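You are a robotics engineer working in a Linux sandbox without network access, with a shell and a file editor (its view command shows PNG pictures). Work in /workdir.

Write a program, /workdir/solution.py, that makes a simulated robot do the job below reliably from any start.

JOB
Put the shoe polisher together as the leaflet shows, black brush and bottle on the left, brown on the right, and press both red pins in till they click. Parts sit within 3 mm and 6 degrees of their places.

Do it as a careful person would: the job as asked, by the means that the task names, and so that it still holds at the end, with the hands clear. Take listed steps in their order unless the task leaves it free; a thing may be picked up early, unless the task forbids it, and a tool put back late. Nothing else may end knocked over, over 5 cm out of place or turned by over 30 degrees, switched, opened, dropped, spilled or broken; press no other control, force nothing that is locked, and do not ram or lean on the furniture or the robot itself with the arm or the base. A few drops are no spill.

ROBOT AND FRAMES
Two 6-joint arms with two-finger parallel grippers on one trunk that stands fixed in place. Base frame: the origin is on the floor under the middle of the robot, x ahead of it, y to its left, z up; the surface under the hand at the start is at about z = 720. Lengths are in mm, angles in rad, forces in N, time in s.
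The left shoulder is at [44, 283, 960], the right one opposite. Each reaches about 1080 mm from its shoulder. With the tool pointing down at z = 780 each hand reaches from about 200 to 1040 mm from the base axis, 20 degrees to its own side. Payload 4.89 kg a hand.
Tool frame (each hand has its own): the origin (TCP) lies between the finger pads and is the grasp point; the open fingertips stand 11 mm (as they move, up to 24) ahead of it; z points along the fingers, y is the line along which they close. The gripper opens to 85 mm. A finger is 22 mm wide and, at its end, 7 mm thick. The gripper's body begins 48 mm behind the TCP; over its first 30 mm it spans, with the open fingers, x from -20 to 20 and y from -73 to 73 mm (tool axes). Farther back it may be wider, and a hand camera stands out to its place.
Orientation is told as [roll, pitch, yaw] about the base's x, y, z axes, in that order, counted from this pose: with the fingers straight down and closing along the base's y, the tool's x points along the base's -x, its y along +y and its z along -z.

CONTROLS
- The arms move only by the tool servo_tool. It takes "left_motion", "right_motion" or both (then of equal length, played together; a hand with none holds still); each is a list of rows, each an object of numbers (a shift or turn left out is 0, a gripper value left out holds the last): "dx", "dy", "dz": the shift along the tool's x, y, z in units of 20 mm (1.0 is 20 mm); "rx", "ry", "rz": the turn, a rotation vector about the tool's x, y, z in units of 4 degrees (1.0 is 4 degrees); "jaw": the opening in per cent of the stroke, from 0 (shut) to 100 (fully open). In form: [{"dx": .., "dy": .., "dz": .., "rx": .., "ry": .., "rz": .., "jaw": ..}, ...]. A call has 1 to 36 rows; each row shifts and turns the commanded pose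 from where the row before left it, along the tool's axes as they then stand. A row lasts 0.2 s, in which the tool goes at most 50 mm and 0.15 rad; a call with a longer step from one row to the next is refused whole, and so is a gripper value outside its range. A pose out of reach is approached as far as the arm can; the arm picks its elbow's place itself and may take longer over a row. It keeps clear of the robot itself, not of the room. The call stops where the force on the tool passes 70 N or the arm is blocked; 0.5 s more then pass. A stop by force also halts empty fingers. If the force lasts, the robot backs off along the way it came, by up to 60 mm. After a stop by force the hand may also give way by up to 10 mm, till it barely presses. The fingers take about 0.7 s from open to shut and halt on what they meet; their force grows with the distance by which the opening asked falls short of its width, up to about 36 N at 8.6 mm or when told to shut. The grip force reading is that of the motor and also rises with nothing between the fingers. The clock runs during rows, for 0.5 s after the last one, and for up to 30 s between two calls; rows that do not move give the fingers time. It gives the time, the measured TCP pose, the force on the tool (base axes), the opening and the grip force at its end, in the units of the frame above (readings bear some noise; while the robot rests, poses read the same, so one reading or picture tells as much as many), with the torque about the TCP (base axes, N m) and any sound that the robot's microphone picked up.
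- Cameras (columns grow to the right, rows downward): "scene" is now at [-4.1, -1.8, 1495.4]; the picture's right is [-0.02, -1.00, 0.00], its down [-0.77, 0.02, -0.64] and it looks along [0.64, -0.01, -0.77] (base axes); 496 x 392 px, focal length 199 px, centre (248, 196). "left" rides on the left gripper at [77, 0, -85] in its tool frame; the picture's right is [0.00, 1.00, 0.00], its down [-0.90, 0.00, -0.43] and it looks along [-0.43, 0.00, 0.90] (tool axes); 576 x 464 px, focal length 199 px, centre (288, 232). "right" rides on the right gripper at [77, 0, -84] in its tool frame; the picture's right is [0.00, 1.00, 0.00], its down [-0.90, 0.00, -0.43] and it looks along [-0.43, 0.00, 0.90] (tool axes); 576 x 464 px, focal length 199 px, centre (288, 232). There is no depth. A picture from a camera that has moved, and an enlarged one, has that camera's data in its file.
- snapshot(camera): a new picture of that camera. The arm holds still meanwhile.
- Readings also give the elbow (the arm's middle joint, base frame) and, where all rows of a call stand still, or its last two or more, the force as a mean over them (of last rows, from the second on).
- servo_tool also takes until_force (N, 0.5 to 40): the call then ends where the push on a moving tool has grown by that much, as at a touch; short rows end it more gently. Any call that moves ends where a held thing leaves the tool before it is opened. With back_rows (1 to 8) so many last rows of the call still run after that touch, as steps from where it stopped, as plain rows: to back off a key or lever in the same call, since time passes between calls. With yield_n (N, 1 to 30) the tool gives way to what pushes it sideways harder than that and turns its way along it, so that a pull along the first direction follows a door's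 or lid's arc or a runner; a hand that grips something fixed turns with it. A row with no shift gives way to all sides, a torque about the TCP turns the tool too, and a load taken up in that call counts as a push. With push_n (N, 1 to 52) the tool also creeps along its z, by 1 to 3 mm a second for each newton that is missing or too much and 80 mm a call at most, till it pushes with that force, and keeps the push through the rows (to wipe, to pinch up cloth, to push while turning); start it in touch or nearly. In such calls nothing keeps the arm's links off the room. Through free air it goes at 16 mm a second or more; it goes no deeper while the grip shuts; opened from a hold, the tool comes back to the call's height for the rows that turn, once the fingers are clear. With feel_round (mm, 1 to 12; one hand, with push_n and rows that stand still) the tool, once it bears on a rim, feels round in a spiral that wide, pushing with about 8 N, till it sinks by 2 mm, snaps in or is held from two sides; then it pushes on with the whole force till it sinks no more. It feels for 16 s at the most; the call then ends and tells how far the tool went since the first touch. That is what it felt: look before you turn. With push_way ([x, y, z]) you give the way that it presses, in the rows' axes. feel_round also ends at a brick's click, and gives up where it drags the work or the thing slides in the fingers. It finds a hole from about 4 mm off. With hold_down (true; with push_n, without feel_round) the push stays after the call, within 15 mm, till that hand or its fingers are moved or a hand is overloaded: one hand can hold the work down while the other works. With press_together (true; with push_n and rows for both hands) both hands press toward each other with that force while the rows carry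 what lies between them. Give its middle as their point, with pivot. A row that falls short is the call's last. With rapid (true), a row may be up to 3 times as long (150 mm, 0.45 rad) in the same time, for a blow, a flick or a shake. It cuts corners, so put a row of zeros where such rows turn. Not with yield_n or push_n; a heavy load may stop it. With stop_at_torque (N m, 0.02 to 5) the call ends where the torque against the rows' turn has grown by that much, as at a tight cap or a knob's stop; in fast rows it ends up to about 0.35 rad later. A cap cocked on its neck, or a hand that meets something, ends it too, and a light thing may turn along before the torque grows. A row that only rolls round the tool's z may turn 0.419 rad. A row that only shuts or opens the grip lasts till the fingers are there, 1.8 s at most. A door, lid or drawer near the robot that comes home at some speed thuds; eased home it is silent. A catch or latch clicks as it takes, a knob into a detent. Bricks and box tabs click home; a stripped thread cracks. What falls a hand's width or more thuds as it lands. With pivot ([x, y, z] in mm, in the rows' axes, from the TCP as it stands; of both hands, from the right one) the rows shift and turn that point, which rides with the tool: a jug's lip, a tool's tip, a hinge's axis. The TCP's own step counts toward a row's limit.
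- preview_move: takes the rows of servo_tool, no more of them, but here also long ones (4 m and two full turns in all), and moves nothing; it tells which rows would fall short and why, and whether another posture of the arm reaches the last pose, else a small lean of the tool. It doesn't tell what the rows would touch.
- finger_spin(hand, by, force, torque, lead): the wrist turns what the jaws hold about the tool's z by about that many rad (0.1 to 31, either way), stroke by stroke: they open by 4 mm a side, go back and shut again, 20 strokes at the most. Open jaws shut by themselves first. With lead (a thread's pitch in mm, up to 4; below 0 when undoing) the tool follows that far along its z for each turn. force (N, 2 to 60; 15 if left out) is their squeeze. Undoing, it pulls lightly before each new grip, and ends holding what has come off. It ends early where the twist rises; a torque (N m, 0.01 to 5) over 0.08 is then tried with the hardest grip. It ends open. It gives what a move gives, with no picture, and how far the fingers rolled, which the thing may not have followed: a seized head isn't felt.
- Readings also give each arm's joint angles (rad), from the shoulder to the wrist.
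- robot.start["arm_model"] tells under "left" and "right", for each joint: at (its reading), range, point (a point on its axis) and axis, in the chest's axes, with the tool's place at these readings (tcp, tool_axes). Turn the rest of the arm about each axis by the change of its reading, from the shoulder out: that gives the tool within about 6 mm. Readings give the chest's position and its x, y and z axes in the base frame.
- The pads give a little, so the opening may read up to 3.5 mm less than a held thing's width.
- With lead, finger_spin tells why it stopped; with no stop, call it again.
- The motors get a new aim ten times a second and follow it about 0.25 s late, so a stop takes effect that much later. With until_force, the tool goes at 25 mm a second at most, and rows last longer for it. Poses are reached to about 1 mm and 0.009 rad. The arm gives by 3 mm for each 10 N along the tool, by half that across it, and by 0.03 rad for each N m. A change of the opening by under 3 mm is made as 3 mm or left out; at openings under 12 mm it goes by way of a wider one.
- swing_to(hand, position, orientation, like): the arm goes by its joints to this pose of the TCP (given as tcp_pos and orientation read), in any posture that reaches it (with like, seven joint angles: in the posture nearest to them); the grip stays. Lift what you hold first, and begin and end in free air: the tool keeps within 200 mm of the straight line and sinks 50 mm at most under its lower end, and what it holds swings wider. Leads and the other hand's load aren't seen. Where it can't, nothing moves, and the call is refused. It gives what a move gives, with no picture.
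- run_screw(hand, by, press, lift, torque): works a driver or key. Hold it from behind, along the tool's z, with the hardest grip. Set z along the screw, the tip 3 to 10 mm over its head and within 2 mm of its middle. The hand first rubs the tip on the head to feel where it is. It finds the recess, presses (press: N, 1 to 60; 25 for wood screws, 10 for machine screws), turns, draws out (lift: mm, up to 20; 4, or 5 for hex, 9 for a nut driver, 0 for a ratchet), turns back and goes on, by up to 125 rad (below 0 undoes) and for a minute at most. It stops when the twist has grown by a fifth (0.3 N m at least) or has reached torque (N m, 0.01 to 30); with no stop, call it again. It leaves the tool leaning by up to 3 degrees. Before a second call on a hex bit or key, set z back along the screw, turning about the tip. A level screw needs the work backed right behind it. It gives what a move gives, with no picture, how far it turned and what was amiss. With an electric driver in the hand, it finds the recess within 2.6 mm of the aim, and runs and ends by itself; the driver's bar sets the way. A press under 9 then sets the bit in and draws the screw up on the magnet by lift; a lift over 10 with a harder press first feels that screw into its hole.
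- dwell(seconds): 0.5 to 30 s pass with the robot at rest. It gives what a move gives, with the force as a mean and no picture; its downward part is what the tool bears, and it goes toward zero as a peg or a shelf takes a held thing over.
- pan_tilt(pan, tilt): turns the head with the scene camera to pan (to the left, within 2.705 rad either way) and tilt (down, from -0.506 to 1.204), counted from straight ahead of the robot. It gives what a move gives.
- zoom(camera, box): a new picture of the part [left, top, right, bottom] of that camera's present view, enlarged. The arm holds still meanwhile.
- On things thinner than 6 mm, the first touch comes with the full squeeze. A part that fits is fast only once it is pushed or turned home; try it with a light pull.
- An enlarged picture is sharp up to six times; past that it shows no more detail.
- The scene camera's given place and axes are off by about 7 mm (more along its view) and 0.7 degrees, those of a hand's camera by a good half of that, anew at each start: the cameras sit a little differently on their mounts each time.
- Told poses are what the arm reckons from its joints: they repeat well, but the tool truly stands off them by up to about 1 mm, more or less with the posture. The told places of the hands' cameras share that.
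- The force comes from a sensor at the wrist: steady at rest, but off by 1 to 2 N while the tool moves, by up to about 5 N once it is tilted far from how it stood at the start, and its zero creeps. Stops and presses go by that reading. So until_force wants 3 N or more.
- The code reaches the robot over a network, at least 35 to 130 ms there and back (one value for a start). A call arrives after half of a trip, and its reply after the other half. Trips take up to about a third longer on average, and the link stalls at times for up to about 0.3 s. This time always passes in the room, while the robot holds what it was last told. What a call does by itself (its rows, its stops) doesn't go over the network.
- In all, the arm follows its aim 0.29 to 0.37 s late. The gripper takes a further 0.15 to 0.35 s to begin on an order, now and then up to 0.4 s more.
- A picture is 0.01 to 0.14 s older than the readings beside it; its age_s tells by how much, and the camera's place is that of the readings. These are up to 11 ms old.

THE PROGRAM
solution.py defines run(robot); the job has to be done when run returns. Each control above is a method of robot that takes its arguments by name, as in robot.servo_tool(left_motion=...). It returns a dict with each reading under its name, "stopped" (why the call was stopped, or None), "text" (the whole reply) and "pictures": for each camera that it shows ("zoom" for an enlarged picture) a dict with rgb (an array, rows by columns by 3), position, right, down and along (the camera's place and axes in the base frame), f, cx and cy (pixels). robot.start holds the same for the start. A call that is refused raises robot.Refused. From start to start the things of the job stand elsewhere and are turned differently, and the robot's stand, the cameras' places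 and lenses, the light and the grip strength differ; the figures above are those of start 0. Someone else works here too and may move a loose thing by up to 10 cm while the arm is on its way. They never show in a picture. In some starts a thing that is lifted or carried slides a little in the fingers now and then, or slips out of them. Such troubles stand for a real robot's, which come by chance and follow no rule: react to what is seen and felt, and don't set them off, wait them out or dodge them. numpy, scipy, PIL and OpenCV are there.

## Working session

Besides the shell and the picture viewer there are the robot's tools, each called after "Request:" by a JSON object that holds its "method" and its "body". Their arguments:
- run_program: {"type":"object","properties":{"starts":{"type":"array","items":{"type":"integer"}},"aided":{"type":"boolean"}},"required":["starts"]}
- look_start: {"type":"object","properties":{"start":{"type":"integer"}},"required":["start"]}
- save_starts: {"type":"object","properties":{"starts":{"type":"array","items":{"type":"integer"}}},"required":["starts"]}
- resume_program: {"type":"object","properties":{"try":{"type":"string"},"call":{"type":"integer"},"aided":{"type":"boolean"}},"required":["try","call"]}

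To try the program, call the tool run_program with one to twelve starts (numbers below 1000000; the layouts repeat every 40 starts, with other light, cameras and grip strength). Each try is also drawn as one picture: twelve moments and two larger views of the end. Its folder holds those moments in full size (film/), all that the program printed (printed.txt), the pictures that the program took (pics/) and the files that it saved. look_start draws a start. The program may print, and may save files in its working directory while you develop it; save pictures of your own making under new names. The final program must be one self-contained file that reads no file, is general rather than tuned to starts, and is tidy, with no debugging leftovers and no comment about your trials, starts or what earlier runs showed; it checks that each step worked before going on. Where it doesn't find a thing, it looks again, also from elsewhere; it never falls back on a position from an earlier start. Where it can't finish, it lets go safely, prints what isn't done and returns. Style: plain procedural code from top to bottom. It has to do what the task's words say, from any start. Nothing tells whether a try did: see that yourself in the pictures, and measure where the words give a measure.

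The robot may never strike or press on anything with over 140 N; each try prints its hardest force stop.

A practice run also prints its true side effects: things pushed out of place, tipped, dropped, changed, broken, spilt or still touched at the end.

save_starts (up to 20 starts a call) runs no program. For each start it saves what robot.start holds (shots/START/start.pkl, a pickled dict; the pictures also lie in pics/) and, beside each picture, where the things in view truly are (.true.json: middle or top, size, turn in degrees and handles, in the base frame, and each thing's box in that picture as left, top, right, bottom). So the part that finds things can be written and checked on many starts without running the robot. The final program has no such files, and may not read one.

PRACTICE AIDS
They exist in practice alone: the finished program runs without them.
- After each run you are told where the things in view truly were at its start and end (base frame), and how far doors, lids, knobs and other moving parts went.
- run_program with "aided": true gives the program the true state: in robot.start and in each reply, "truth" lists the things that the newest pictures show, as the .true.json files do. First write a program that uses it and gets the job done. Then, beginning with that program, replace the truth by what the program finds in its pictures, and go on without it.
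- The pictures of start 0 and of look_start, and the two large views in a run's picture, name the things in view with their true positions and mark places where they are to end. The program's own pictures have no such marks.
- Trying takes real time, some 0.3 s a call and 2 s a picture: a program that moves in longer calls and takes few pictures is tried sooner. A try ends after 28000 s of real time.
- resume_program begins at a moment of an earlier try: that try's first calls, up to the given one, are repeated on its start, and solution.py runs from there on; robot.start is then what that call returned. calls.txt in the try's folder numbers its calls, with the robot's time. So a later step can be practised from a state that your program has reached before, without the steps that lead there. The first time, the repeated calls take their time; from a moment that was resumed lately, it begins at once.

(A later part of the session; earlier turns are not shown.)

```bash
cd /workdir && sed -n 1600,2147p solution.py
```

```text
def anchor(view):
    """Takes out of a view the little by which the polisher in it stands off its place."""
    offset = fit(SHAPES['polisher'], np.eye(4), [view], (1, 1, 0.7, 0, 0, 0), known()[1:],
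                 reaches=(2.5, 1.5, 1, 0.7))[0]
    base = state['base'][view['camera']]
    view['told'] = base @ inv(offset) @ inv(base) @ view['told']


def measure_held(thing, job):
    """Finds, with the cameras of both hands, how the part now sits in the fingers, in which it may have slid."""
    hand, form = job['hand'], thing['form']
    now = tool(hand)
    start = thing['pose'] = now @ job['held']
    views = peek(other_hand(hand), thing, [apply(now, state['seat'][hand][:3, 3])], now[:3, 1])
    views.append(close_look(hand, thing))
    for view in views:
        anchor(view)
    others, pads = known(thing), inv(job['held']) @ frame(Z * (fingertip(job['grip']['width']) - 6))
    firm, slack = (0.7, 1.2, 0.7, 2, 3, 2), (2.5, 1.2, 2.5, 2.5, 6, 2.5)
    pose, mark = settle(form, start, views, others, slack if len(views) > 1 else firm, 0, pads)
    if len(views) > 1:
        sag = now[:3, 1] * now[2, 1] - Z
        starts = [(shifted(start, length * sag), 0) for length in (4, 8)] + [(start, 9)]
        starts += [(start @ pads @ frame(axes=turn(Y, angle)) @ inv(pads), 5) for angle in (-36, -24, -12, 12, 24, 36)]
        rivals = [settle(form, slid, views, others, slack, span, pads) for slid, span in starts]
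        rivals.append(settle(form, start, views, others, slack, 0, pads, wide=True))
        pose, mark = best_fit([(pose, mark)] + rivals, min(form['lead'], 0.1))
    if mark > 0.4:
        thing['pose'], job['held'] = pose, inv(now) @ pose


def tool_for(thing, job):
    """The tool pose that sets the held part at its goal."""
    place = job['to']
    if thing['name'] != 'guard':
        rest = place[:3, :3].T @ job['put'][:3, :3] @ job['held'][:3, :3]
        place = place @ frame(axes=exp(Z * np.arctan2(rest[1, 0] - rest[0, 1], rest[0, 0] + rest[1, 1])))
    return place @ inv(job['held'])


def can_put(thing, job):
    """Plans the put anew if the part has slid in the fingers; tells whether it can still go home."""
    hand, goal, form = job['hand'], job['goal'], thing['form']
    if close(job['put'], tool_for(thing, job), 4, 0.1):
        return True
    options = stances(twins(form, goal['pose']), inv(job['held']), job['put'])
    put = plan_put(hand, form, goal, job['grip'], options, obstacles(thing))
    job.update(put or {})
    ready = shifted(tool_for(thing, job), -goal['way'] * goal['travel'])
    return bool(put) or room(hand, [ready], job['grip']['width'], obstacles(thing)) > 0


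def push_home(hand, home, goal):
    """Pushes along the goal's way, easing any side load; returns how far short of home the tool stopped."""
    way = goal['way']
    for firmness in (1, 1, 1.5, 2):
        start = state['aim'][hand]
        lengths = [(home[:3, 3] - start[:3, 3]) @ way]
        while lengths[-1] > -3:
            lengths.append(lengths[-1] - (2 if abs(lengths[-1] - goal['depth']) < 7 or lengths[-1] < 7 else 5))
        play(hand, [shifted(start, way * (lengths[0] - length)) for length in lengths[1:]],
             until_force=firmness * goal['push'])
        short = (home[:3, 3] - tool(hand)[:3, 3]) @ way
        if not 1.5 < short < goal['depth'] - 6 or gap(hand) < 2:
            break
        force = vec(*state['reply'][hand + '_contact_force'])
        move(hand, shifted(state['aim'][hand], 0.25 * (force - way * (way @ force))))
    return short


def line_up(thing, job):
    """Carries the held part to just before its goal, till it is seen to be in line; tells whether it can go in."""
    hand, goal = job['hand'], job['goal']
    for again in range(5):
        if not holding(job) or not can_put(thing, job):
            return False
        home = tool_for(thing, job)
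        ready = shifted(home, -goal['way'] * goal['travel'])
        use(hand)
        if again and close(ready, tool(hand), 4, 0.08):
            return not move(hand, ready, shifted(home, -goal['way'] * (goal['depth'] + 8)), rest=2) and holding(job)
        travel(hand, ready, load=(thing, job['held']))
        if holding(job) and goal['depth']:
            measure_held(thing, job)
    return False


def bring_home(thing, job):
    """Carries the held part to its goal and pushes it in; tells whether it went in."""
    hand, goal, form = job['hand'], job['goal'], thing['form']
    way, rim = goal['way'], goal['depth'] - 6
    state['heard'] = ''
    for attempt in range(4):
        if not line_up(thing, job):
            return False
        home = tool_for(thing, job)
        job['short'] = push_home(hand, home, goal)
        if goal['depth'] and job['short'] > rim and holding(job):
            here = state['aim'][hand]
            play(hand, [here] * 2, push_n=goal['push'], feel_round=2.5 if form['kind'] == 'pin' else 4 + attempt,
                 push_way=[float(v) for v in way @ here[:3, :3]])
            job['short'] = push_home(hand, home, goal)
        if form['kind'] == 'pin' and goal['depth'] and job['short'] < rim:
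            move(hand, shifted(state['aim'][hand], way * (job['short'] + 2)), step=2)
        thing['pose'] = tool(hand) @ job['held']
        if not holding(job):
            return False
        if not goal['depth'] or form['kind'] == 'ring' and job['short'] < rim - 4:
            return True
        if form['kind'] != 'ring' and job['short'] < rim:
            measure_held(thing, job)
            use(hand)
            short, aside, angle = misplacement(thing, goal, goal['pose'])
            if short < rim + 1 and aside < 4 and angle < 15:
                return True
        move(hand, shifted(state['aim'][hand], -way * (goal['travel'] - job['short'])), step=8)
    return False


def let_go(hand, opening):
    if gap(hand) > 2:
        set_jaw(hand, max(opening, round(gap(hand)) + 4))
    move(hand, backed(state['aim'][hand], 20), step=7)
    move(hand, backed(state['aim'][hand], STAND_OFF - 20), rest=2)


def lay_down(thing, job):
    """Puts a part that won't go in back where it was taken."""
    hand = job['hand']
    use(hand)
    back = tool_for(thing, dict(job, to=job['from'], put=job['pick']))
    if room(hand, [shifted(back, 40 * job['lift']), back], job['grip']['width'], obstacles(thing)) < -1:
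        back = job['pick']
    travel(hand, shifted(back, 40 * job['lift']), load=(thing, job['held']))
    if gap(hand) > 2:
        move(hand, back, step=3, until_force=5)
    thing['pose'] = tool(hand) @ job['held']
    thing['tried'].append((hand, job['pick']))
    let_go(hand, job['opening'])


def transfer(thing, job):
    """Takes a thing to the goal of a plan. Returns the plan if it was left there, or else None."""
    job = approach(thing, job)
    if not job:
        return None
    if take(thing, job):
        hand = job['hand']
        state['carried'] = thing, job
        job['kept'] = bring_home(thing, job)
        state['carried'] = None
        if job['kept'] or gap(hand) < 2:
            thing['pose'] = tool(hand) @ job['held']
            let_go(hand, job['release'])
            use(hand)
            short, aside, _ = misplacement(thing, job['goal'], job['goal']['pose'])
            if job['kept'] or aside < 10 and short < job['goal']['travel']:
                return job
            print(f"The {thing['name']} slipped out of the fingers.")
            forget(thing)
            return None
        lay_down(thing, job)
    if thing['name'] != 'guard':
        thing['pose'] = thing['pose'] @ frame(axes=turn(Z, 11))  # the next grips meet other spots of a round part
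    look_again(thing)
    return None


def seen_at_rest(hand, thing):
    """Measures a part that a hand has just left; tells whether it is there."""
    views = [close_look(hand, thing)]
    views += peek(hand, thing, eyes_of(views))
    return confirm(thing, views, 0.35) or confirm(thing, views + peek(hand, thing, eyes_of(views)), 0.35)


def fingertips_at(hand, thing, point, contact, choices, opening):
    """Of the given tool axes the pose with the most room that has a spot of the fingertips on a point."""
    around = obstacles(thing)
    poses = [frame(point - axes @ (contact(axes) + Z * fingertip(opening)), axes) for axes in choices]
    return max(poses, key=lambda pose: room(hand, [pose, backed(pose, 45)], opening, around, 3))


def push_ring(hand, thing, goal, force):
    """Pushes a ring along the shaft with the fingers astride it; tells whether it then is home."""
    way = goal['way']
    face = goal['pose'][:3, 3] - way * thing['form']['thickness'] / 2 - 3 * Z
    choices = [turn(X, 12 * way[1]) @ turn(Z, yaw * way[1]) @ DOWN for yaw in (90, -90)]
    opening = min(thing['form']['radius'] + 3, 22)
    home = fingertips_at(hand, thing, face, lambda axes: 11 * X * np.sign(way @ axes[:, 0]), choices, opening)
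    start = shifted(home, -way * (max(misplacement(thing, goal, goal['pose'])[0], 0) + 10))
    if not travel(hand, shifted(start, 55 * Z), opening=opening) or move(hand, start, step=5, until_force=6):
        move(hand, shifted(start, 55 * Z))
        return False
    move(hand, shifted(home, 4 * way), step=2.5, until_force=force)
    short = (home[:3, 3] - tool(hand)[:3, 3]) @ way
    thing['pose'] = shifted(goal['pose'], -way * short)
    move(hand, shifted(state['aim'][hand], -6 * way), shifted(state['aim'][hand], 55 * Z - 6 * way), step=15)
    return abs(short) < 2.5


def press_pin(hand, thing, goal, force):
    """Presses a pin that stands in its hole down with the shut fingers; tells whether it has clicked."""
    choices = [turn(Z, goal['side'] * yaw) @ DOWN for yaw in (-90, 90, 0, -45, 45)]
    top = apply(goal['final'], 8 * Z)
    pose = fingertips_at(hand, thing, top, lambda axes: -4 * goal['side'] * axes[1, 0] * X, choices, 0)
    if travel(hand, backed(pose, 45), opening=0):
        move(hand, backed(pose, 18))
        move(hand, backed(pose, -14), step=1.5, until_force=force)
        thing['pose'] = shifted(goal['final'], Z * max(tool(hand)[2, 3] - pose[2, 3], 0))
        move(hand, backed(pose, 45), opening=40, rest=2)
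    return 'snap' in state['heard'] or 'click' in state['heard']


def secure(thing, job):
    """Checks a part that was left at its goal, helps a ring or a pin home, and tells whether it is home.

    A pin that stands high rests on the flange's rim: the flange is pushed back, and the pin has to be set anew.
    """
    hand, goal, kind = job['hand'], job['goal'], thing['form']['kind']
    if kind == 'pin':
        felt = job['kept'] and press_pin(hand, thing, goal, 35)
    else:
        felt = job['kept'] and kind == 'ring' and job['short'] < 1.5
    for force in (10, 20, 30):
        left_at = thing['pose']
        seen = seen_at_rest(hand, thing)
        short, aside, _ = misplacement(thing, goal, goal['final'])
        if kind == 'ring' and (job['kept'] or seen and aside < 4):
            if not seen or aside > 4:
                thing['pose'], short = left_at, 0.0
            if felt and short < 2.2 or push_ring(hand, thing, goal, force):
                return True
        elif not seen:
            if not felt:
                forget(thing)
            return felt
        elif kind == 'pin' and aside < 4 and short > 9.5:
            flange = next(other for other in state['things'] if other['fitted'] == goal['number'] - 2)
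            push_ring(hand, flange, goal['flange'], force)
            return False
        elif kind == 'pin' and aside < 4 and short > 3:
            felt = press_pin(hand, thing, goal, 32 + force / 4)
        else:
            return stands_home(thing, goal) or felt and aside < 4
    return False


# ---------------------------------------------------------------- making room

# The space in which parts are brought to the polisher.
LANES = solids([block((0, 0, 60), (75, 300, 60))])


def free_places(thing, ways):
    """Poses in which a thing could lie on the mat, clear of everything and of where picks failed, the best first."""
    form = thing['form']
    group = join(known(thing) + state['cradles'] + [LANES] + ways)
    pins = [pin['pose'][:2, 3] for pin in without(loose('pin'), thing)]
    found = []
    for x in range(-155, 160, 15):
        for y in range(-420, 421, 30):
            for yaw in range(0, {'bottle': 1, 'ring': 180}.get(form['kind'], 360), 45):
                pose = frame((x, y, 0), turn(Z, yaw)) @ form['rests'][0]
                placed = apply(pose, form['hull'])
                if over(MAT, placed[placed[:, 2] < 4] * 1.02).all():
                    space = clearance(group, form['cloud'], pose, 45)
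                    crowding = sum(max(200 - np.linalg.norm(pin - (x, y)), 0) / 10 for pin in pins)
                    cost = apart(thing['pose'], pose) / 40 + abs(x + 110) / 15 + crowding - space
                    if space > 6 and all(apart(pick, pose) > 90 for _, pick in thing['tried']):
                        found.append((cost, yaw, pose))
    return sorted(found, key=lambda entry: entry[0])


def own_step(thing, steps):
    return min((step for step in steps if step['name'] == thing['name']),
               key=lambda step: np.linalg.norm(step['pose'][:3, 3] - thing['pose'][:3, 3]))


def plan_later(thing, goal, steps, whole=True):
    """The plan for a thing, or only for its pick, as it will be once the steps before its own are done."""
    now, before = state['things'], [step for step in steps if step['number'] < goal['number']]
    gone = [min(loose(step['name']), default=None, key=lambda other: apart(other['pose'], step['pose']))
            for step in before]
    state['things'] = without(now, thing.get('was'), *gone, *loose('guard'))
    state['things'] += [{'name': step['name'], 'form': SHAPES[step['name']], 'pose': step['final'],
                         'fitted': step['number']} for step in before]
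    job = plan(thing, goal if whole else None)
    state['things'] = now
    return job


def set_aside(thing, goal, steps, keep_clear=None):
    """A plan to lay a thing on a free part of the mat, in a way from which it can be taken to its goal later.

    It is kept clear of the hand's way in the plan keep_clear.
    """
    if not plan(thing, None):
        return None
    tested, best = [], (np.inf, None)
    ways = [solids(gripper_shape(keep_clear['opening']), backed(keep_clear[end], length))
            for end in ('pick', 'put') for length in (0, 30, STAND_OFF)] if keep_clear else []
    for _, yaw, pose in free_places(thing, ways):
        if len(tested) > 40 or any(was == yaw and np.linalg.norm(pose - other) < 110 for was, other in tested):
            continue
        tested.append((yaw, pose))
        later = plan_later(dict(thing, pose=pose, was=thing), goal, steps)
        job = later and plan(thing, goal_at(shifted(pose, 4 * Z * (thing['name'] == 'pin')), -Z, 0, 5))
        if job and job['cost'] + later['cost'] < best[0]:
            best = job['cost'] + later['cost'], job
        if best[0] < 3 + 0.15 * len(tested):
            break
    return best[1]


def shoves(thing):
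    """Shifts along the table that give a thing more room, the best first."""
    form, pose, around = thing['form'], shifted(thing['pose'], 2.5 * Z), obstacles(thing)
    crowd = join(known(thing) + state['cradles'] + [LANES])
    snug, middle = load_room(form, [pose], around), MAT['pose'][:2, 3]
    bounds = np.maximum(abs(pose[:2, 3] - middle) + 1, MAT['half'][:2] - 20)
    found = []
    for angle, length in product(range(0, 360, 15), (15, 25, 40, 60)):
        path = [shifted(pose, turn(Z, angle) @ X * part) for part in np.linspace(5, length, 6)]
        if (abs(path[-1][:2, 3] - middle) < bounds).all() and load_room(form, path, around) > min(snug, 1.5) - 1:
            points = apply(path[-1], form['few skin'][:, :3])
            found.append((np.minimum(distance(crowd, points), 40).mean(), turn(Z, angle) @ X, length))
    return sorted(found, key=lambda entry: -entry[0]) if snug > -2.5 and not cradle(form, thing['pose']) else []


def shove(thing):
    """Pushes a thing that can't be gripped along the table with the shut fingers; tells whether it tried."""
    spot, hand = thing['pose'][:3, 3], nearer_hand(thing['pose'][:3, 3])
    body, around = solids(thing['form']['blocks'], thing['pose']), obstacles(thing)
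    for (_, way, length), sign in product(shoves(thing), (1, -1)):
        axes = np.c_[sign * way, sign * np.cross(way, Z), -Z]
        start = frame((*spot[:2], ground(spot) + 3 + fingertip(0)), axes)
        while clearance(body, hand_cloud(0), start, 5) < 4:
            start = shifted(start, -2 * way)
        poses = [shifted(start, height * Z) for height in (60, 30, 12)]
        poses += [shifted(start, part * way) for part in np.linspace(0, length + 5, 6)]
        if room(hand, poses, 0, around) > 1.5:
            use(hand)
            if travel(hand, poses[0], opening=0) and not move(hand, start, step=4, until_force=5):
                move(hand, poses[-1], step=3, until_force=8)
                move(hand, shifted(state['aim'][hand], -3 * way))
            thing['pose'] = shifted(thing['pose'], way * max(way @ (tool(hand) - start)[:3, 3] - 2, 0))
            move(hand, shifted(state['aim'][hand], 60 * Z))
            look_again(thing)
            return True
    return False


def loosen(things, goal, by_force):
    """With no plan for any of the things, measures anew what lies round them and their goal, or shoves one of these."""
    spots = [goal['pose']] + [thing['pose'] for thing in things]
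    near = [other for other in loose(*PARTS) if min(apart(other['pose'], spot) for spot in spots) < 130]
    near.sort(key=lambda other: min(apart(other['pose'], spot) for spot in spots))
    if not by_force or not any(shove(other) for other in blocked(things[0], goal) + near):
        for other in near:
            look_again(other)


def second_opinion(name):
    """Searches the table for the real parts, in case those that can't be taken are only look-alikes."""
    things = loose(name)
    for thing in things:
        thing['name'] = 'look-alike'
    search(1)
    for thing in things:
        if missing(name):
            thing['name'] = name
        else:
            forget(thing)


def awkward(guard, steps):
    """Whether a guard lies against another part, or will be hard to take once the other parts are on."""
    parts = [solids(other['form']['blocks'], other['pose']) for other in without(loose(*PARTS), guard)]
    if parts and clearance(join(parts), guard['form']['cloud'], guard['pose'], 4) < 3:
        return True
    later = plan_later(guard, own_step(guard, steps), steps, whole=False)
    return not later or later['cost'] > 3.5


def make_room(thing, goal, steps, cost):
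    """A loose thing without which the plan for a part would cost clearly less, and a plan to set it aside."""
    near = blocked(thing, goal)
    near += sorted((other for other in without(loose(*PARTS), thing, *near) if other['form']['kind'] != 'ring' and
                    min(apart(other['pose'], thing['pose']), apart(other['pose'], goal['pose'])) < 220),
                   key=lambda other: apart(other['pose'], thing['pose']))
    for group in [[other] for other in near] + [near] * (len(near) > 1):
        freed = plan(thing, goal, group)
        if not freed or freed['cost'] > cost - 1:
            continue
        for other in group[::-1]:
            fewer = len(group) > 1 and plan(thing, goal, without(group, other))
            if fewer and fewer['cost'] < min(freed['cost'] + 1, cost - 1):
                group, freed = without(group, other), fewer
        for other in group:
            aside = set_aside(other, own_step(other, steps), steps, freed)
            if aside:
                return other, aside
    return None


def next_move(things, steps):
    """The thing to take next and its plan: one of `things` for its side of the next pair, or one that is in the way."""
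    pair, hard = [step for step in steps if step['pair'] == steps[0]['pair']], []
    for thing in sorted(things, key=lambda thing: apart(thing['pose'], own_step(thing, pair)['pose'])):
        job = plan(thing, own_step(thing, pair))
        if job and job['cost'] < 3.2:
            return thing, job
        hard.append((job['cost'] if job else np.inf, thing, job))
    hard.sort(key=lambda entry: entry[0])
    for cost, thing, job in hard:
        goal = own_step(thing, pair)
        clearing = make_room(thing, goal, steps, cost)
        if clearing or cost < 6:
            return clearing or (thing, job)
        aside = not blocked(thing, goal) and set_aside(thing, goal, steps)
        if aside:
            return thing, aside
    return hard[0][1:]


# ---------------------------------------------------------------- the job

def leaflet_steps():
    """The goals of the parts in the leaflet's order."""
    steps, reach = [], COLLAR
    for left, right in (('flange', 'flange'), ('black brush', 'brown brush'), ('spacer', 'spacer'), ('buff', 'buff'),
                        ('flange', 'flange')):
        thickness = SHAPES[left]['thickness']
        for name, side in ((left, 1), (right, -1)):
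            pose = frame((0, side * (reach + thickness / 2), SHAFT_HEIGHT), ALONG_Y)
            steps.append(goal_at(pose, -side * Y, SHAFT_END - reach, name=name, side=side))
        reach += thickness
    for side, flange in zip((1, -1), steps[-2:]):
        hole, off_flange = PIN_HOLE * (1, side, 1), turn(X, -3 * side)
        steps.append(goal_at(frame(hole, off_flange) @ frame(18 * Z), -off_flange @ Z, 10, 6, name='pin', side=side,
                             final=frame(hole + 8 * Z), flange=flange))
    for name, side in (('black bottle', 1), ('brown bottle', -1)):
        steps.append(goal_at(frame(WELL * (1, side, 1) + 19 * Z), -Z, 18, name=name, side=side))
    for side in (1, -1):
        tongue = SOCKET * (1, side, 1) - 17 * Z
        steps.append(goal_at(frame(tongue + GUARD_MIDDLE), -Z, 17, name='guard', side=side,
                             final=frame(tongue, turn(Y, -1.5)) @ frame(GUARD_MIDDLE)))
    return [dict(step, number=number, pair=(number + 1) // 2) for number, step in enumerate(steps, 1)]


def still_to_do(steps):
    """The steps whose part isn't home; a bottle or a guard that has left its place counts as loose again."""
    for thing in state['things']:
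        if thing['fitted'] and thing['form']['kind'] in ('bottle', 'guard'):
            thing['fitted'] *= stands_home(thing, steps[thing['fitted'] - 1])
    return [step for step in steps if not any(thing['fitted'] == step['number'] for thing in state['things'])]


def carry_out(thing, job):
    """Does a planned move and notes what came of it; tells whether the thing was left at the plan's goal."""
    job = transfer(thing, job)
    if job and 'number' in job['goal']:
        thing['fitted'] = job['goal']['number']
        if not secure(thing, job):
            thing['fitted'] = 0
        else:
            thing['pose'] = job['goal']['final']
    elif job and not seen_at_rest(job['hand'], thing):
        forget(thing)
    thing['mark'] = 0.0
    return bool(job)


def clear_a_guard(steps, wanted):
    """Sets aside one guard for which `wanted` holds and that hasn't been moved yet; tells whether it tried."""
    for guard in loose('guard'):
        if 'cleared' not in guard and wanted(guard):
            guard['cleared'], spot = True, guard['pose'][:3, 3] * (1, 1, 0)
            job = set_aside(guard, own_step(guard, steps), steps)
            if job:
                carry_out(guard, job)
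                if any(missing(name) for name in PARTS) and not missing('guard'):
                    state['lost at'] = spot
                    search(0)
                return True
    return False


def assemble(steps):
    """Works through the steps in their order, with a limited number of efforts for each."""
    efforts, searches, stuck = np.zeros(len(steps) + 1), 0, 0
    while True:
        keep_watch()
        todo = still_to_do(steps)
        if not todo or efforts[todo[0]['number']] >= 24:
            return
        efforts[todo[0]['number']] += 1
        things = loose(todo[0]['name'])
        if not any(missing(name) for name in PARTS):
            searches = 0
        elif searches < 4 or not things and searches < 8:
            searches += 1
            if searches < 3 or not clear_a_guard(todo, lambda guard: guard['pose'][2, 2] < 0.95):
                search(searches % 4 - 1)
            continue
        if not things:
            return
        if len(todo) == len(steps) and clear_a_guard(todo, lambda guard: awkward(guard, todo)):
            continue
        thing, job = next_move(things, todo)
        if not job:
            loosen(things, todo[0], stuck > 0)
        stuck = 0 if job and carry_out(thing, job) else stuck + 1
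        if stuck % 4 == 3:
            second_opinion(todo[0]['name'])
        elif stuck % 4 == 0 and stuck and job and any(thing is other for other in loose(*PARTS)):
            shove(thing)


def begin(robot):
    """Starts with the job's frame on the table under the hands, till the polisher is found."""
    start = robot.start
    cameras = HANDS + ('scene',)
    state.clear()
    state.update(robot=robot, reply=start, heard='', misses=0, carried=None, things=[], cradles=[],
                 base={camera: frame((700, 0, 729)) for camera in cameras},
                 mount={camera: np.eye(4) for camera in cameras}, mat={camera: [] for camera in cameras},
                 lens={camera: optics(camera, start['pictures'][camera]) for camera in cameras})
    state['aim'] = {hand: tool(hand) for hand in HANDS}
    state['seat'] = {hand: inv(tool(hand)) @ viewpoint(state['lens'][hand]) for hand in HANDS}


def run(robot):
    begin(robot)
    steps = leaflet_steps()
    try:
        if find_polisher() and survey():
            assemble(steps)
        else:
            print('The polisher was not found.')
    except robot.Refused as refusal:
        print('The robot refused a call:', refusal)
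        if state['carried']:
            lay_down(*state['carried'])
    for hand in HANDS:
        park(hand)
    for step in still_to_do(steps):
        print(f"Not done: the {step['name']} on the {'left' if step['side'] > 0 else 'right'} is not fitted.")
```

Request:
{"method": "run_program", "body": {"starts": [28,29,30,31,32,33]}}

```text
start 28: the program ran to its end; ended at 1383 s after 659 calls; force stops 0; side effects: none; picture: runs/041_start28/film.png
truly, at the start (base frame, mm): metal flange middle [685.0, 170.0, 747.0], turned 0.0 degrees; black brush wheel middle [795.0, 215.0, 772.0], turned 0.0 degrees; yellow spacer middle [685.0, 270.0, 742.0], turned 180.0 degrees; felt buff middle [795.0, 282.0, 771.0], turned 0.0 degrees; metal flange middle [685.0, 220.0, 747.0], turned 0.0 degrees; green splash guard middle [876.0, 68.0, 741.0], turned 179.0 degrees; black cream bottle middle [534.0, 99.0, 766.0], turned -170.0 degrees; metal flange middle [685.0, -410.0, 747.0], turned 0.0 degrees; brown brush wheel middle [795.0, -455.0, 772.0], turned 0.0 degrees; yellow spacer middle [685.0, -510.0, 742.0], turned 180.0 degrees; felt buff middle [795.0, -522.0, 771.0], turned 0.0 degrees; metal flange middle [685.0, -460.0, 747.0], turned 0.0 degrees; green splash guard middle [868.0, -206.0, 736.0], turned 154.0 degrees; brown cream bottle middle [575.0, -315.0, 766.0], turned 98.0 degrees; red locking pin middle [644.0, 123.0, 736.0], turned 52.0 degrees; red locking pin middle [640.0, -469.0, 736.0], turned -180.0 degrees
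truly, at the end (base frame, mm): metal flange middle [700.0, -42.0, 795.0], turned 180.0 degrees; black brush wheel middle [700.0, -23.0, 795.0], turned 0.0 degrees; yellow spacer middle [700.0, 0.0, 795.0], turned 0.0 degrees; felt buff middle [700.0, 19.0, 795.0], turned 180.0 degrees; metal flange middle [700.0, 34.0, 795.0], turned 180.0 degrees; green splash guard middle [736.0, -4.0, 803.0], turned -90.0 degrees; black cream bottle middle [700.0, -92.0, 844.0], turned -159.0 degrees; metal flange middle [700.0, -198.0, 795.0], turned 0.0 degrees; brown brush wheel middle [700.0, -217.0, 795.0], turned 180.0 degrees; yellow spacer middle [700.0, -240.0, 795.0], turned 180.0 degrees; felt buff middle [700.0, -259.0, 795.0], turned 0.0 degrees; metal flange middle [700.0, -274.0, 795.0], turned 0.0 degrees; green splash guard middle [736.0, -236.0, 803.0], turned -90.0 degrees; brown cream bottle middle [701.0, -149.0, 844.0], turned 99.0 degrees; red locking pin middle [700.0, 46.0, 799.0], turned 67.0 degrees; red locking pin middle [700.0, -287.0, 799.0], turned 162.0 degrees
The buff slipped out of the fingers.
The pin slipped out of the fingers.

start 29: the program ran to its end; ended at 1150 s after 567 calls; force stops 0; side effects: none; picture: runs/041_start29/film.png
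truly, at the start (base frame, mm): metal flange middle [735.0, 370.0, 747.0], turned 0.0 degrees; black brush wheel middle [845.0, 415.0, 772.0], turned 0.0 degrees; yellow spacer middle [735.0, 470.0, 742.0], turned 180.0 degrees; felt buff middle [845.0, 482.0, 771.0], turned 0.0 degrees; metal flange middle [735.0, 420.0, 747.0], turned 0.0 degrees; green splash guard middle [933.0, 207.0, 734.0], turned 30.0 degrees; black cream bottle middle [588.0, 311.0, 766.0], turned 19.0 degrees; metal flange middle [735.0, -210.0, 747.0], turned 0.0 degrees; brown brush wheel middle [845.0, -255.0, 772.0], turned 0.0 degrees; yellow spacer middle [735.0, -310.0, 742.0], turned 180.0 degrees; felt buff middle [845.0, -322.0, 771.0], turned 0.0 degrees; metal flange middle [735.0, -260.0, 747.0], turned 0.0 degrees; green splash guard middle [642.0, -345.0, 731.0], turned -8.0 degrees; brown cream bottle middle [605.0, -106.0, 766.0], turned -83.0 degrees; red locking pin middle [579.0, 418.0, 736.0], turned -93.0 degrees; red locking pin middle [711.0, -171.0, 736.0], turned -33.0 degrees
truly, at the end (base frame, mm): metal flange middle [750.0, 158.0, 795.0], turned 0.0 degrees; black brush wheel middle [750.0, 177.0, 795.0], turned 0.0 degrees; yellow spacer middle [750.0, 200.0, 795.0], turned 0.0 degrees; felt buff middle [750.0, 219.0, 795.0], turned 180.0 degrees; metal flange middle [750.0, 234.0, 795.0], turned 180.0 degrees; green splash guard middle [786.0, 196.0, 803.0], turned -90.0 degrees; black cream bottle middle [751.0, 108.0, 844.0], turned 14.0 degrees; metal flange middle [750.0, 2.0, 795.0], turned 0.0 degrees; brown brush wheel middle [750.0, -17.0, 795.0], turned 0.0 degrees; yellow spacer middle [750.0, -40.0, 795.0], turned 180.0 degrees; felt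 buff middle [750.0, -59.0, 795.0], turned 180.0 degrees; metal flange middle [750.0, -74.0, 795.0], turned 180.0 degrees; green splash guard middle [786.0, -37.0, 803.0], turned -90.0 degrees; brown cream bottle middle [750.0, 51.0, 844.0], turned -90.0 degrees; red locking pin middle [750.0, 246.0, 799.0], turned 134.0 degrees; red locking pin middle [750.0, -87.0, 799.0], turned -106.0 degrees

start 30: the program ran to its end; ended at 1181 s after 606 calls; force stops 0; side effects: none; picture: runs/041_start30/film.png
truly, at the start (base frame, mm): metal flange middle [685.0, 170.0, 747.0], turned 0.0 degrees; black brush wheel middle [795.0, 215.0, 772.0], turned 0.0 degrees; yellow spacer middle [685.0, 270.0, 742.0], turned 180.0 degrees; felt buff middle [795.0, 282.0, 771.0], turned 0.0 degrees; metal flange middle [685.0, 220.0, 747.0], turned 0.0 degrees; green splash guard middle [825.0, -46.0, 744.0], turned -55.0 degrees; black cream bottle middle [535.0, 74.0, 766.0], turned -45.0 degrees; metal flange middle [685.0, -410.0, 747.0], turned 0.0 degrees; brown brush wheel middle [795.0, -455.0, 772.0], turned 0.0 degrees; yellow spacer middle [685.0, -510.0, 742.0], turned 180.0 degrees; felt buff middle [795.0, -522.0, 771.0], turned 0.0 degrees; metal flange middle [685.0, -460.0, 747.0], turned 0.0 degrees; green splash guard middle [858.0, -187.0, 731.0], turned 96.0 degrees; brown cream bottle middle [576.0, -349.0, 766.0], turned -99.0 degrees; red locking pin middle [574.0, 197.0, 736.0], turned -95.0 degrees; red locking pin middle [636.0, -448.0, 736.0], turned -147.0 degrees
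truly, at the end (base frame, mm): metal flange middle [700.0, -42.0, 795.0], turned -180.0 degrees; black brush wheel middle [700.0, -23.0, 795.0], turned 180.0 degrees; yellow spacer middle [700.0, 0.0, 795.0], turned 180.0 degrees; felt buff middle [700.0, 19.0, 795.0], turned 180.0 degrees; metal flange middle [700.0, 34.0, 795.0], turned 180.0 degrees; green splash guard middle [736.0, -236.0, 803.0], turned -90.0 degrees; black cream bottle middle [700.0, -91.0, 844.0], turned -42.0 degrees; metal flange middle [700.0, -198.0, 795.0], turned 180.0 degrees; brown brush wheel middle [700.0, -217.0, 795.0], turned 180.0 degrees; yellow spacer middle [700.0, -240.0, 795.0], turned 180.0 degrees; felt buff middle [700.0, -259.0, 795.0], turned 0.0 degrees; metal flange middle [700.0, -274.0, 795.0], turned 0.0 degrees; green splash guard middle [736.0, -4.0, 803.0], turned -90.0 degrees; brown cream bottle middle [700.0, -150.0, 844.0], turned -105.0 degrees; red locking pin middle [700.0, 46.0, 799.0], turned 44.0 degrees; red locking pin middle [700.0, -287.0, 799.0], turned -105.0 degrees

start 31: the program ran to its end; ended at 1227 s after 594 calls; force stops 0; side effects: none; picture: runs/041_start31/film.png
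truly, at the start (base frame, mm): metal flange middle [785.0, 320.0, 747.0], turned 0.0 degrees; black brush wheel middle [895.0, 365.0, 772.0], turned 0.0 degrees; yellow spacer middle [785.0, 420.0, 742.0], turned 180.0 degrees; felt buff middle [895.0, 432.0, 771.0], turned 1.0 degrees; metal flange middle [785.0, 370.0, 747.0], turned 0.0 degrees; green splash guard middle [979.0, 125.0, 731.0], turned 123.0 degrees; black cream bottle middle [729.0, 360.0, 766.0], turned -24.0 degrees; metal flange middle [785.0, -260.0, 747.0], turned 0.0 degrees; brown brush wheel middle [895.0, -305.0, 772.0], turned 0.0 degrees; yellow spacer middle [785.0, -360.0, 742.0], turned 180.0 degrees; felt buff middle [895.0, -372.0, 771.0], turned 1.0 degrees; metal flange middle [785.0, -310.0, 747.0], turned 0.0 degrees; green splash guard middle [919.0, -213.0, 789.0], turned -90.0 degrees; brown cream bottle middle [676.0, -214.0, 766.0], turned 171.0 degrees; red locking pin middle [663.0, 414.0, 736.0], turned -26.0 degrees; red locking pin middle [672.0, -251.0, 736.0], turned 92.0 degrees
truly, at the end (base frame, mm): metal flange middle [800.0, 108.0, 795.0], turned 0.0 degrees; black brush wheel middle [800.0, 127.0, 795.0], turned 180.0 degrees; yellow spacer middle [800.0, 150.0, 795.0], turned 180.0 degrees; felt buff middle [800.0, 169.0, 795.0], turned 180.0 degrees; metal flange middle [800.0, 184.0, 795.0], turned -180.0 degrees; green splash guard middle [836.0, 146.0, 803.0], turned -90.0 degrees; black cream bottle middle [800.0, 59.0, 844.0], turned -29.0 degrees; metal flange middle [800.0, -48.0, 795.0], turned 0.0 degrees; brown brush wheel middle [800.0, -67.0, 795.0], turned 180.0 degrees; yellow spacer middle [800.0, -90.0, 795.0], turned 0.0 degrees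; felt buff middle [800.0, -109.0, 795.0], turned 180.0 degrees; metal flange middle [800.0, -124.0, 795.0], turned 180.0 degrees; green splash guard middle [836.0, -86.0, 803.0], turned -90.0 degrees; brown cream bottle middle [801.0, 1.0, 844.0], turned 173.0 degrees; red locking pin middle [800.0, 196.0, 799.0], turned 105.0 degrees; red locking pin middle [800.0, -137.0, 799.0], turned -42.0 degrees

start 32: the program ran to its end; ended at 1142 s after 570 calls; force stops 0; side effects: none; picture: runs/041_start32/film.png
truly, at the start (base frame, mm): metal flange middle [685.0, 270.0, 747.0], turned 0.0 degrees; black brush wheel middle [795.0, 315.0, 772.0], turned 0.0 degrees; yellow spacer middle [685.0, 370.0, 742.0], turned 180.0 degrees; felt buff middle [795.0, 382.0, 771.0], turned 0.0 degrees; metal flange middle [685.0, 320.0, 747.0], turned 0.0 degrees; green splash guard middle [838.0, 47.0, 736.0], turned -180.0 degrees; black cream bottle middle [574.0, 224.0, 766.0], turned 10.0 degrees; metal flange middle [685.0, -310.0, 747.0], turned 0.0 degrees; brown brush wheel middle [795.0, -355.0, 772.0], turned 0.0 degrees; yellow spacer middle [685.0, -410.0, 742.0], turned 180.0 degrees; felt buff middle [795.0, -422.0, 771.0], turned 0.0 degrees; metal flange middle [685.0, -360.0, 747.0], turned 0.0 degrees; green splash guard middle [858.0, -240.0, 731.0], turned 53.0 degrees; brown cream bottle middle [583.0, -160.0, 766.0], turned -105.0 degrees; red locking pin middle [539.0, 295.0, 736.0], turned 64.0 degrees; red locking pin middle [573.0, -269.0, 736.0], turned 26.0 degrees
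truly, at the end (base frame, mm): metal flange middle [700.0, 58.0, 795.0], turned 0.0 degrees; black brush wheel middle [700.0, 77.0, 795.0], turned 0.0 degrees; yellow spacer middle [700.0, 100.0, 795.0], turned 180.0 degrees; felt buff middle [700.0, 119.0, 795.0], turned 180.0 degrees; metal flange middle [700.0, 134.0, 795.0], turned 0.0 degrees; green splash guard middle [736.0, 96.0, 803.0], turned -90.0 degrees; black cream bottle middle [700.0, 8.0, 844.0], turned 7.0 degrees; metal flange middle [700.0, -98.0, 795.0], turned 0.0 degrees; brown brush wheel middle [700.0, -117.0, 795.0], turned 180.0 degrees; yellow spacer middle [700.0, -140.0, 795.0], turned 180.0 degrees; felt buff middle [700.0, -159.0, 795.0], turned 180.0 degrees; metal flange middle [700.0, -174.0, 795.0], turned 180.0 degrees; green splash guard middle [736.0, -136.0, 803.0], turned -90.0 degrees; brown cream bottle middle [701.0, -49.0, 844.0], turned -106.0 degrees; red locking pin middle [700.0, 146.0, 799.0], turned 74.0 degrees; red locking pin middle [700.0, -187.0, 799.0], turned -136.0 degrees

start 33: the program ran to its end; ended at 2072 s after 728 calls; force stops 0; side effects: none; picture: runs/041_start33/film.png
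truly, at the start (base frame, mm): metal flange middle [735.0, 270.0, 747.0], turned 0.0 degrees; black brush wheel middle [845.0, 315.0, 772.0], turned 0.0 degrees; yellow spacer middle [735.0, 370.0, 742.0], turned 180.0 degrees; felt buff middle [845.0, 382.0, 771.0], turned -2.0 degrees; metal flange middle [735.0, 320.0, 747.0], turned 0.0 degrees; green splash guard middle [779.0, 208.0, 743.0], turned -54.0 degrees; black cream bottle middle [571.0, 270.0, 766.0], turned 162.0 degrees; metal flange middle [735.0, -310.0, 747.0], turned 0.0 degrees; brown brush wheel middle [845.0, -355.0, 772.0], turned 0.0 degrees; felt buff middle [845.0, -422.0, 771.0], turned -2.0 degrees; metal flange middle [735.0, -360.0, 747.0], turned 0.0 degrees; green splash guard middle [908.0, -65.0, 731.0], turned 120.0 degrees; brown cream bottle middle [629.0, -206.0, 766.0], turned 76.0 degrees; red locking pin middle [653.0, 458.0, 727.0], turned -82.0 degrees; red locking pin middle [650.0, -324.0, 736.0], turned 180.0 degrees; shoe polisher middle [750.0, -20.0, 777.0], turned -90.0 degrees
truly, at the end (base frame, mm): metal flange middle [614.0, 270.0, 733.0], turned -165.0 degrees; black brush wheel middle [845.0, 314.0, 774.0], turned 0.0 degrees; yellow spacer middle [735.0, 370.0, 742.0], turned 0.0 degrees; felt buff middle [845.0, 381.0, 772.0], turned 0.0 degrees; metal flange middle [723.0, 54.0, 761.0], turned 32.0 degrees; green splash guard middle [617.0, -84.0, 736.0], turned -172.0 degrees; black cream bottle middle [585.0, 302.0, 766.0], turned 165.0 degrees; metal flange middle [756.0, -99.0, 795.0], turned 175.0 degrees; brown brush wheel middle [845.0, -356.0, 774.0], turned 0.0 degrees; yellow spacer middle [735.0, -410.0, 742.0], turned 0.0 degrees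; felt buff middle [845.0, -423.0, 772.0], turned 0.0 degrees; metal flange middle [735.0, -360.0, 748.0], turned 0.0 degrees; green splash guard middle [910.0, -65.0, 731.0], turned 121.0 degrees; brown cream bottle middle [629.0, -206.0, 766.0], turned 76.0 degrees; red locking pin middle [653.0, 458.0, 727.0], turned -82.0 degrees; red locking pin middle [650.0, -324.0, 736.0], turned 180.0 degrees
Not done: the flange on the left is not fitted.
Not done: the black brush on the left is not fitted.
Not done: the brown brush on the right is not fitted.
Not done: the spacer on the left is not fitted.
Not done: the spacer on the right is not fitted.
Not done: the buff on the left is not fitted.
Not done: the buff on the right is not fitted.
Not done: the flange on the left is not fitted.
Not done: the flange on the right is not fitted.
Not done: the pin on the left is not fitted.
Not done: the pin on the right is not fitted.
Not done: the black bottle on the left is not fitted.
Not done: the brown bottle on the right is not fitted.
Not done: the guard on the left is not fitted.
Not done: the guard on the right is not fitted.
```

View /workdir/runs/041_start33/film.png

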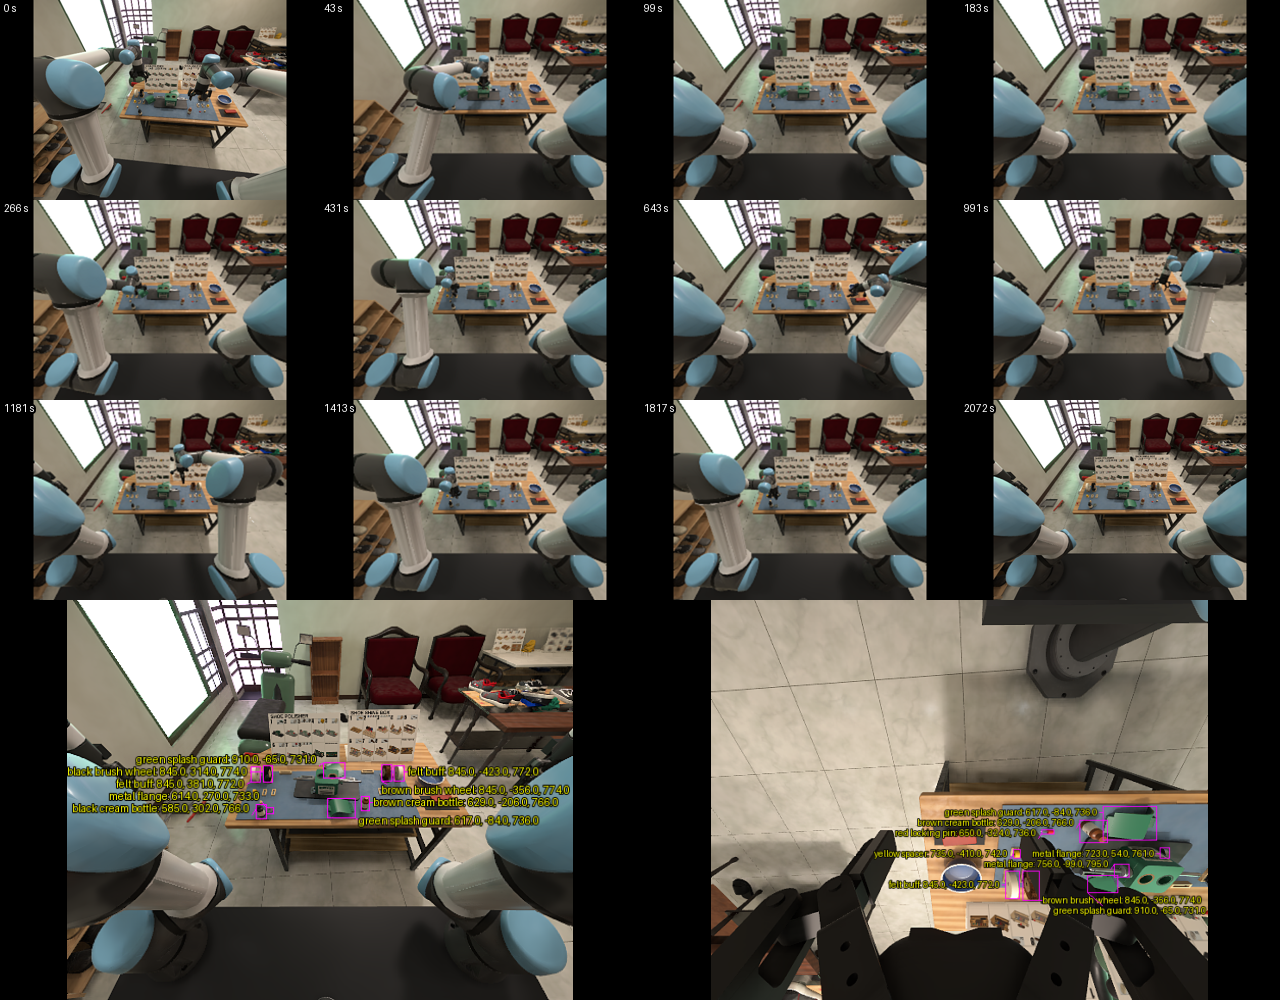

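```bash
cd /workdir && ls runs/041_start33 && ls runs/041_start33/pics | wc -l && head -c 3000 runs/041_start33/calls.txt
```

```text
calls.txt
film
film.png
pics
printed.txt
solution.py
594
1 3.8 s servo_tool
2 7.5 s servo_tool
3 8.6 s pan_tilt
4 8.7 s snapshot
5 8.7 s zoom
6 13.0 s servo_tool
7 13.0 s zoom
8 13.2 s zoom
9 17.2 s servo_tool
10 17.2 s zoom
11 17.4 s zoom
12 19.9 s servo_tool
13 20.0 s zoom
14 20.1 s zoom
15 23.1 s servo_tool
16 23.2 s zoom
17 23.3 s zoom
18 27.3 s servo_tool
19 27.3 s zoom
20 27.4 s zoom
21 35.5 s servo_tool
22 36.4 s servo_tool
23 36.4 s zoom
24 36.6 s zoom
25 42.5 s servo_tool
26 45.7 s servo_tool
27 47.2 s servo_tool
28 48.4 s servo_tool
29 54.0 s servo_tool
30 57.8 s servo_tool
31 57.8 s zoom
32 58.0 s zoom
33 61.9 s servo_tool
34 62.0 s zoom
35 62.1 s zoom
36 64.7 s servo_tool
37 64.8 s zoom
38 64.9 s zoom
39 67.9 s servo_tool
40 68.0 s zoom
41 68.1 s zoom
42 72.1 s servo_tool
43 72.1 s zoom
44 72.2 s zoom
45 80.2 s servo_tool
46 81.2 s servo_tool
47 81.2 s zoom
48 81.3 s zoom
49 87.3 s servo_tool
50 90.4 s servo_tool
51 92.0 s servo_tool
52 93.1 s servo_tool
53 98.6 s servo_tool
54 99.7 s servo_tool
55 99.7 s zoom
56 99.8 s zoom
57 99.9 s zoom
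58 100.0 s zoom
59 130.1 s zoom
60 130.2 s zoom
61 130.3 s zoom
62 135.8 s servo_tool
63 135.9 s zoom
64 137.7 s servo_tool
65 137.8 s zoom
66 139.2 s servo_tool
67 141.1 s servo_tool
68 142.6 s servo_tool
69 144.7 s servo_tool
70 146.7 s servo_tool
71 148.4 s servo_tool
72 154.4 s servo_tool
73 154.4 s zoom
74 154.6 s zoom
75 160.9 s servo_tool
76 162.5 s servo_tool
77 169.4 s servo_tool
78 171.0 s servo_tool
79 172.3 s servo_tool
80 173.6 s servo_tool
81 173.7 s zoom
82 177.7 s servo_tool
83 177.8 s zoom
84 182.7 s servo_tool
85 182.7 s zoom
86 182.8 s zoom
87 182.9 s zoom
88 197.2 s servo_tool
89 197.2 s zoom
90 199.0 s servo_tool
91 199.1 s zoom
92 200.3 s servo_tool
93 202.1 s servo_tool
94 203.7 s servo_tool
95 205.8 s servo_tool
96 208.0 s servo_tool
97 209.7 s servo_tool
98 211.2 s servo_tool
99 212.4 s servo_tool
100 215.7 s servo_tool
101 215.8 s zoom
102 219.8 s servo_tool
103 219.9 s zoom
104 224.5 s servo_tool
105 224.6 s zoom
106 224.7 s zoom
107 224.8 s zoom
108 239.1 s servo_tool
109 239.2 s zoom
110 241.0 s servo_tool
111 241.0 s zoom
112 242.1 s servo_tool
113 243.9 s servo_tool
114 245.5 s servo_tool
115 247.6 s servo_tool
116 250.0 s servo_tool
117 252.0 s servo_tool
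118 253.7 s servo_tool
119 254.8 s servo_tool
120 261.4 s servo_tool
121 265.7 s servo_tool
122 265.8 s zoom
123 270.6 s servo_tool
124 270.7 s zoom
125 275.5 s servo_tool
126 275.6 s zoom
127 275.6 s zoom
128 275.7 s zoom
129 289.2 s servo_tool
130 289.2 s zoom
131 291.0 s servo_tool
132 291.1 s zoom
133 293.2 s servo_tool
134 295.1 s servo_tool
135 296.6 s servo_tool
136 298.9 s servo_tool
137 301.1 s servo_tool
138 302.8 s servo_tool
139 304.5 s servo_tool
140 305.6 s servo_tool
141 308.4 s servo_tool
142 308.5 s zoom
143 312.5 s servo_tool
144 312.6 s zoom
145 314.6 s servo_tool
146 314.6 s zoom
147 318.6 s servo_tool
148 318.7 s zoom
149 321.3 s servo_tool
150 321.3 s zoom
151 324.3 s servo_tool
152 324.4 s zoom
153 328.4 s servo_tool
154 328.4 s zoom
155 333.0 s serv# NOTES (dev only)
```

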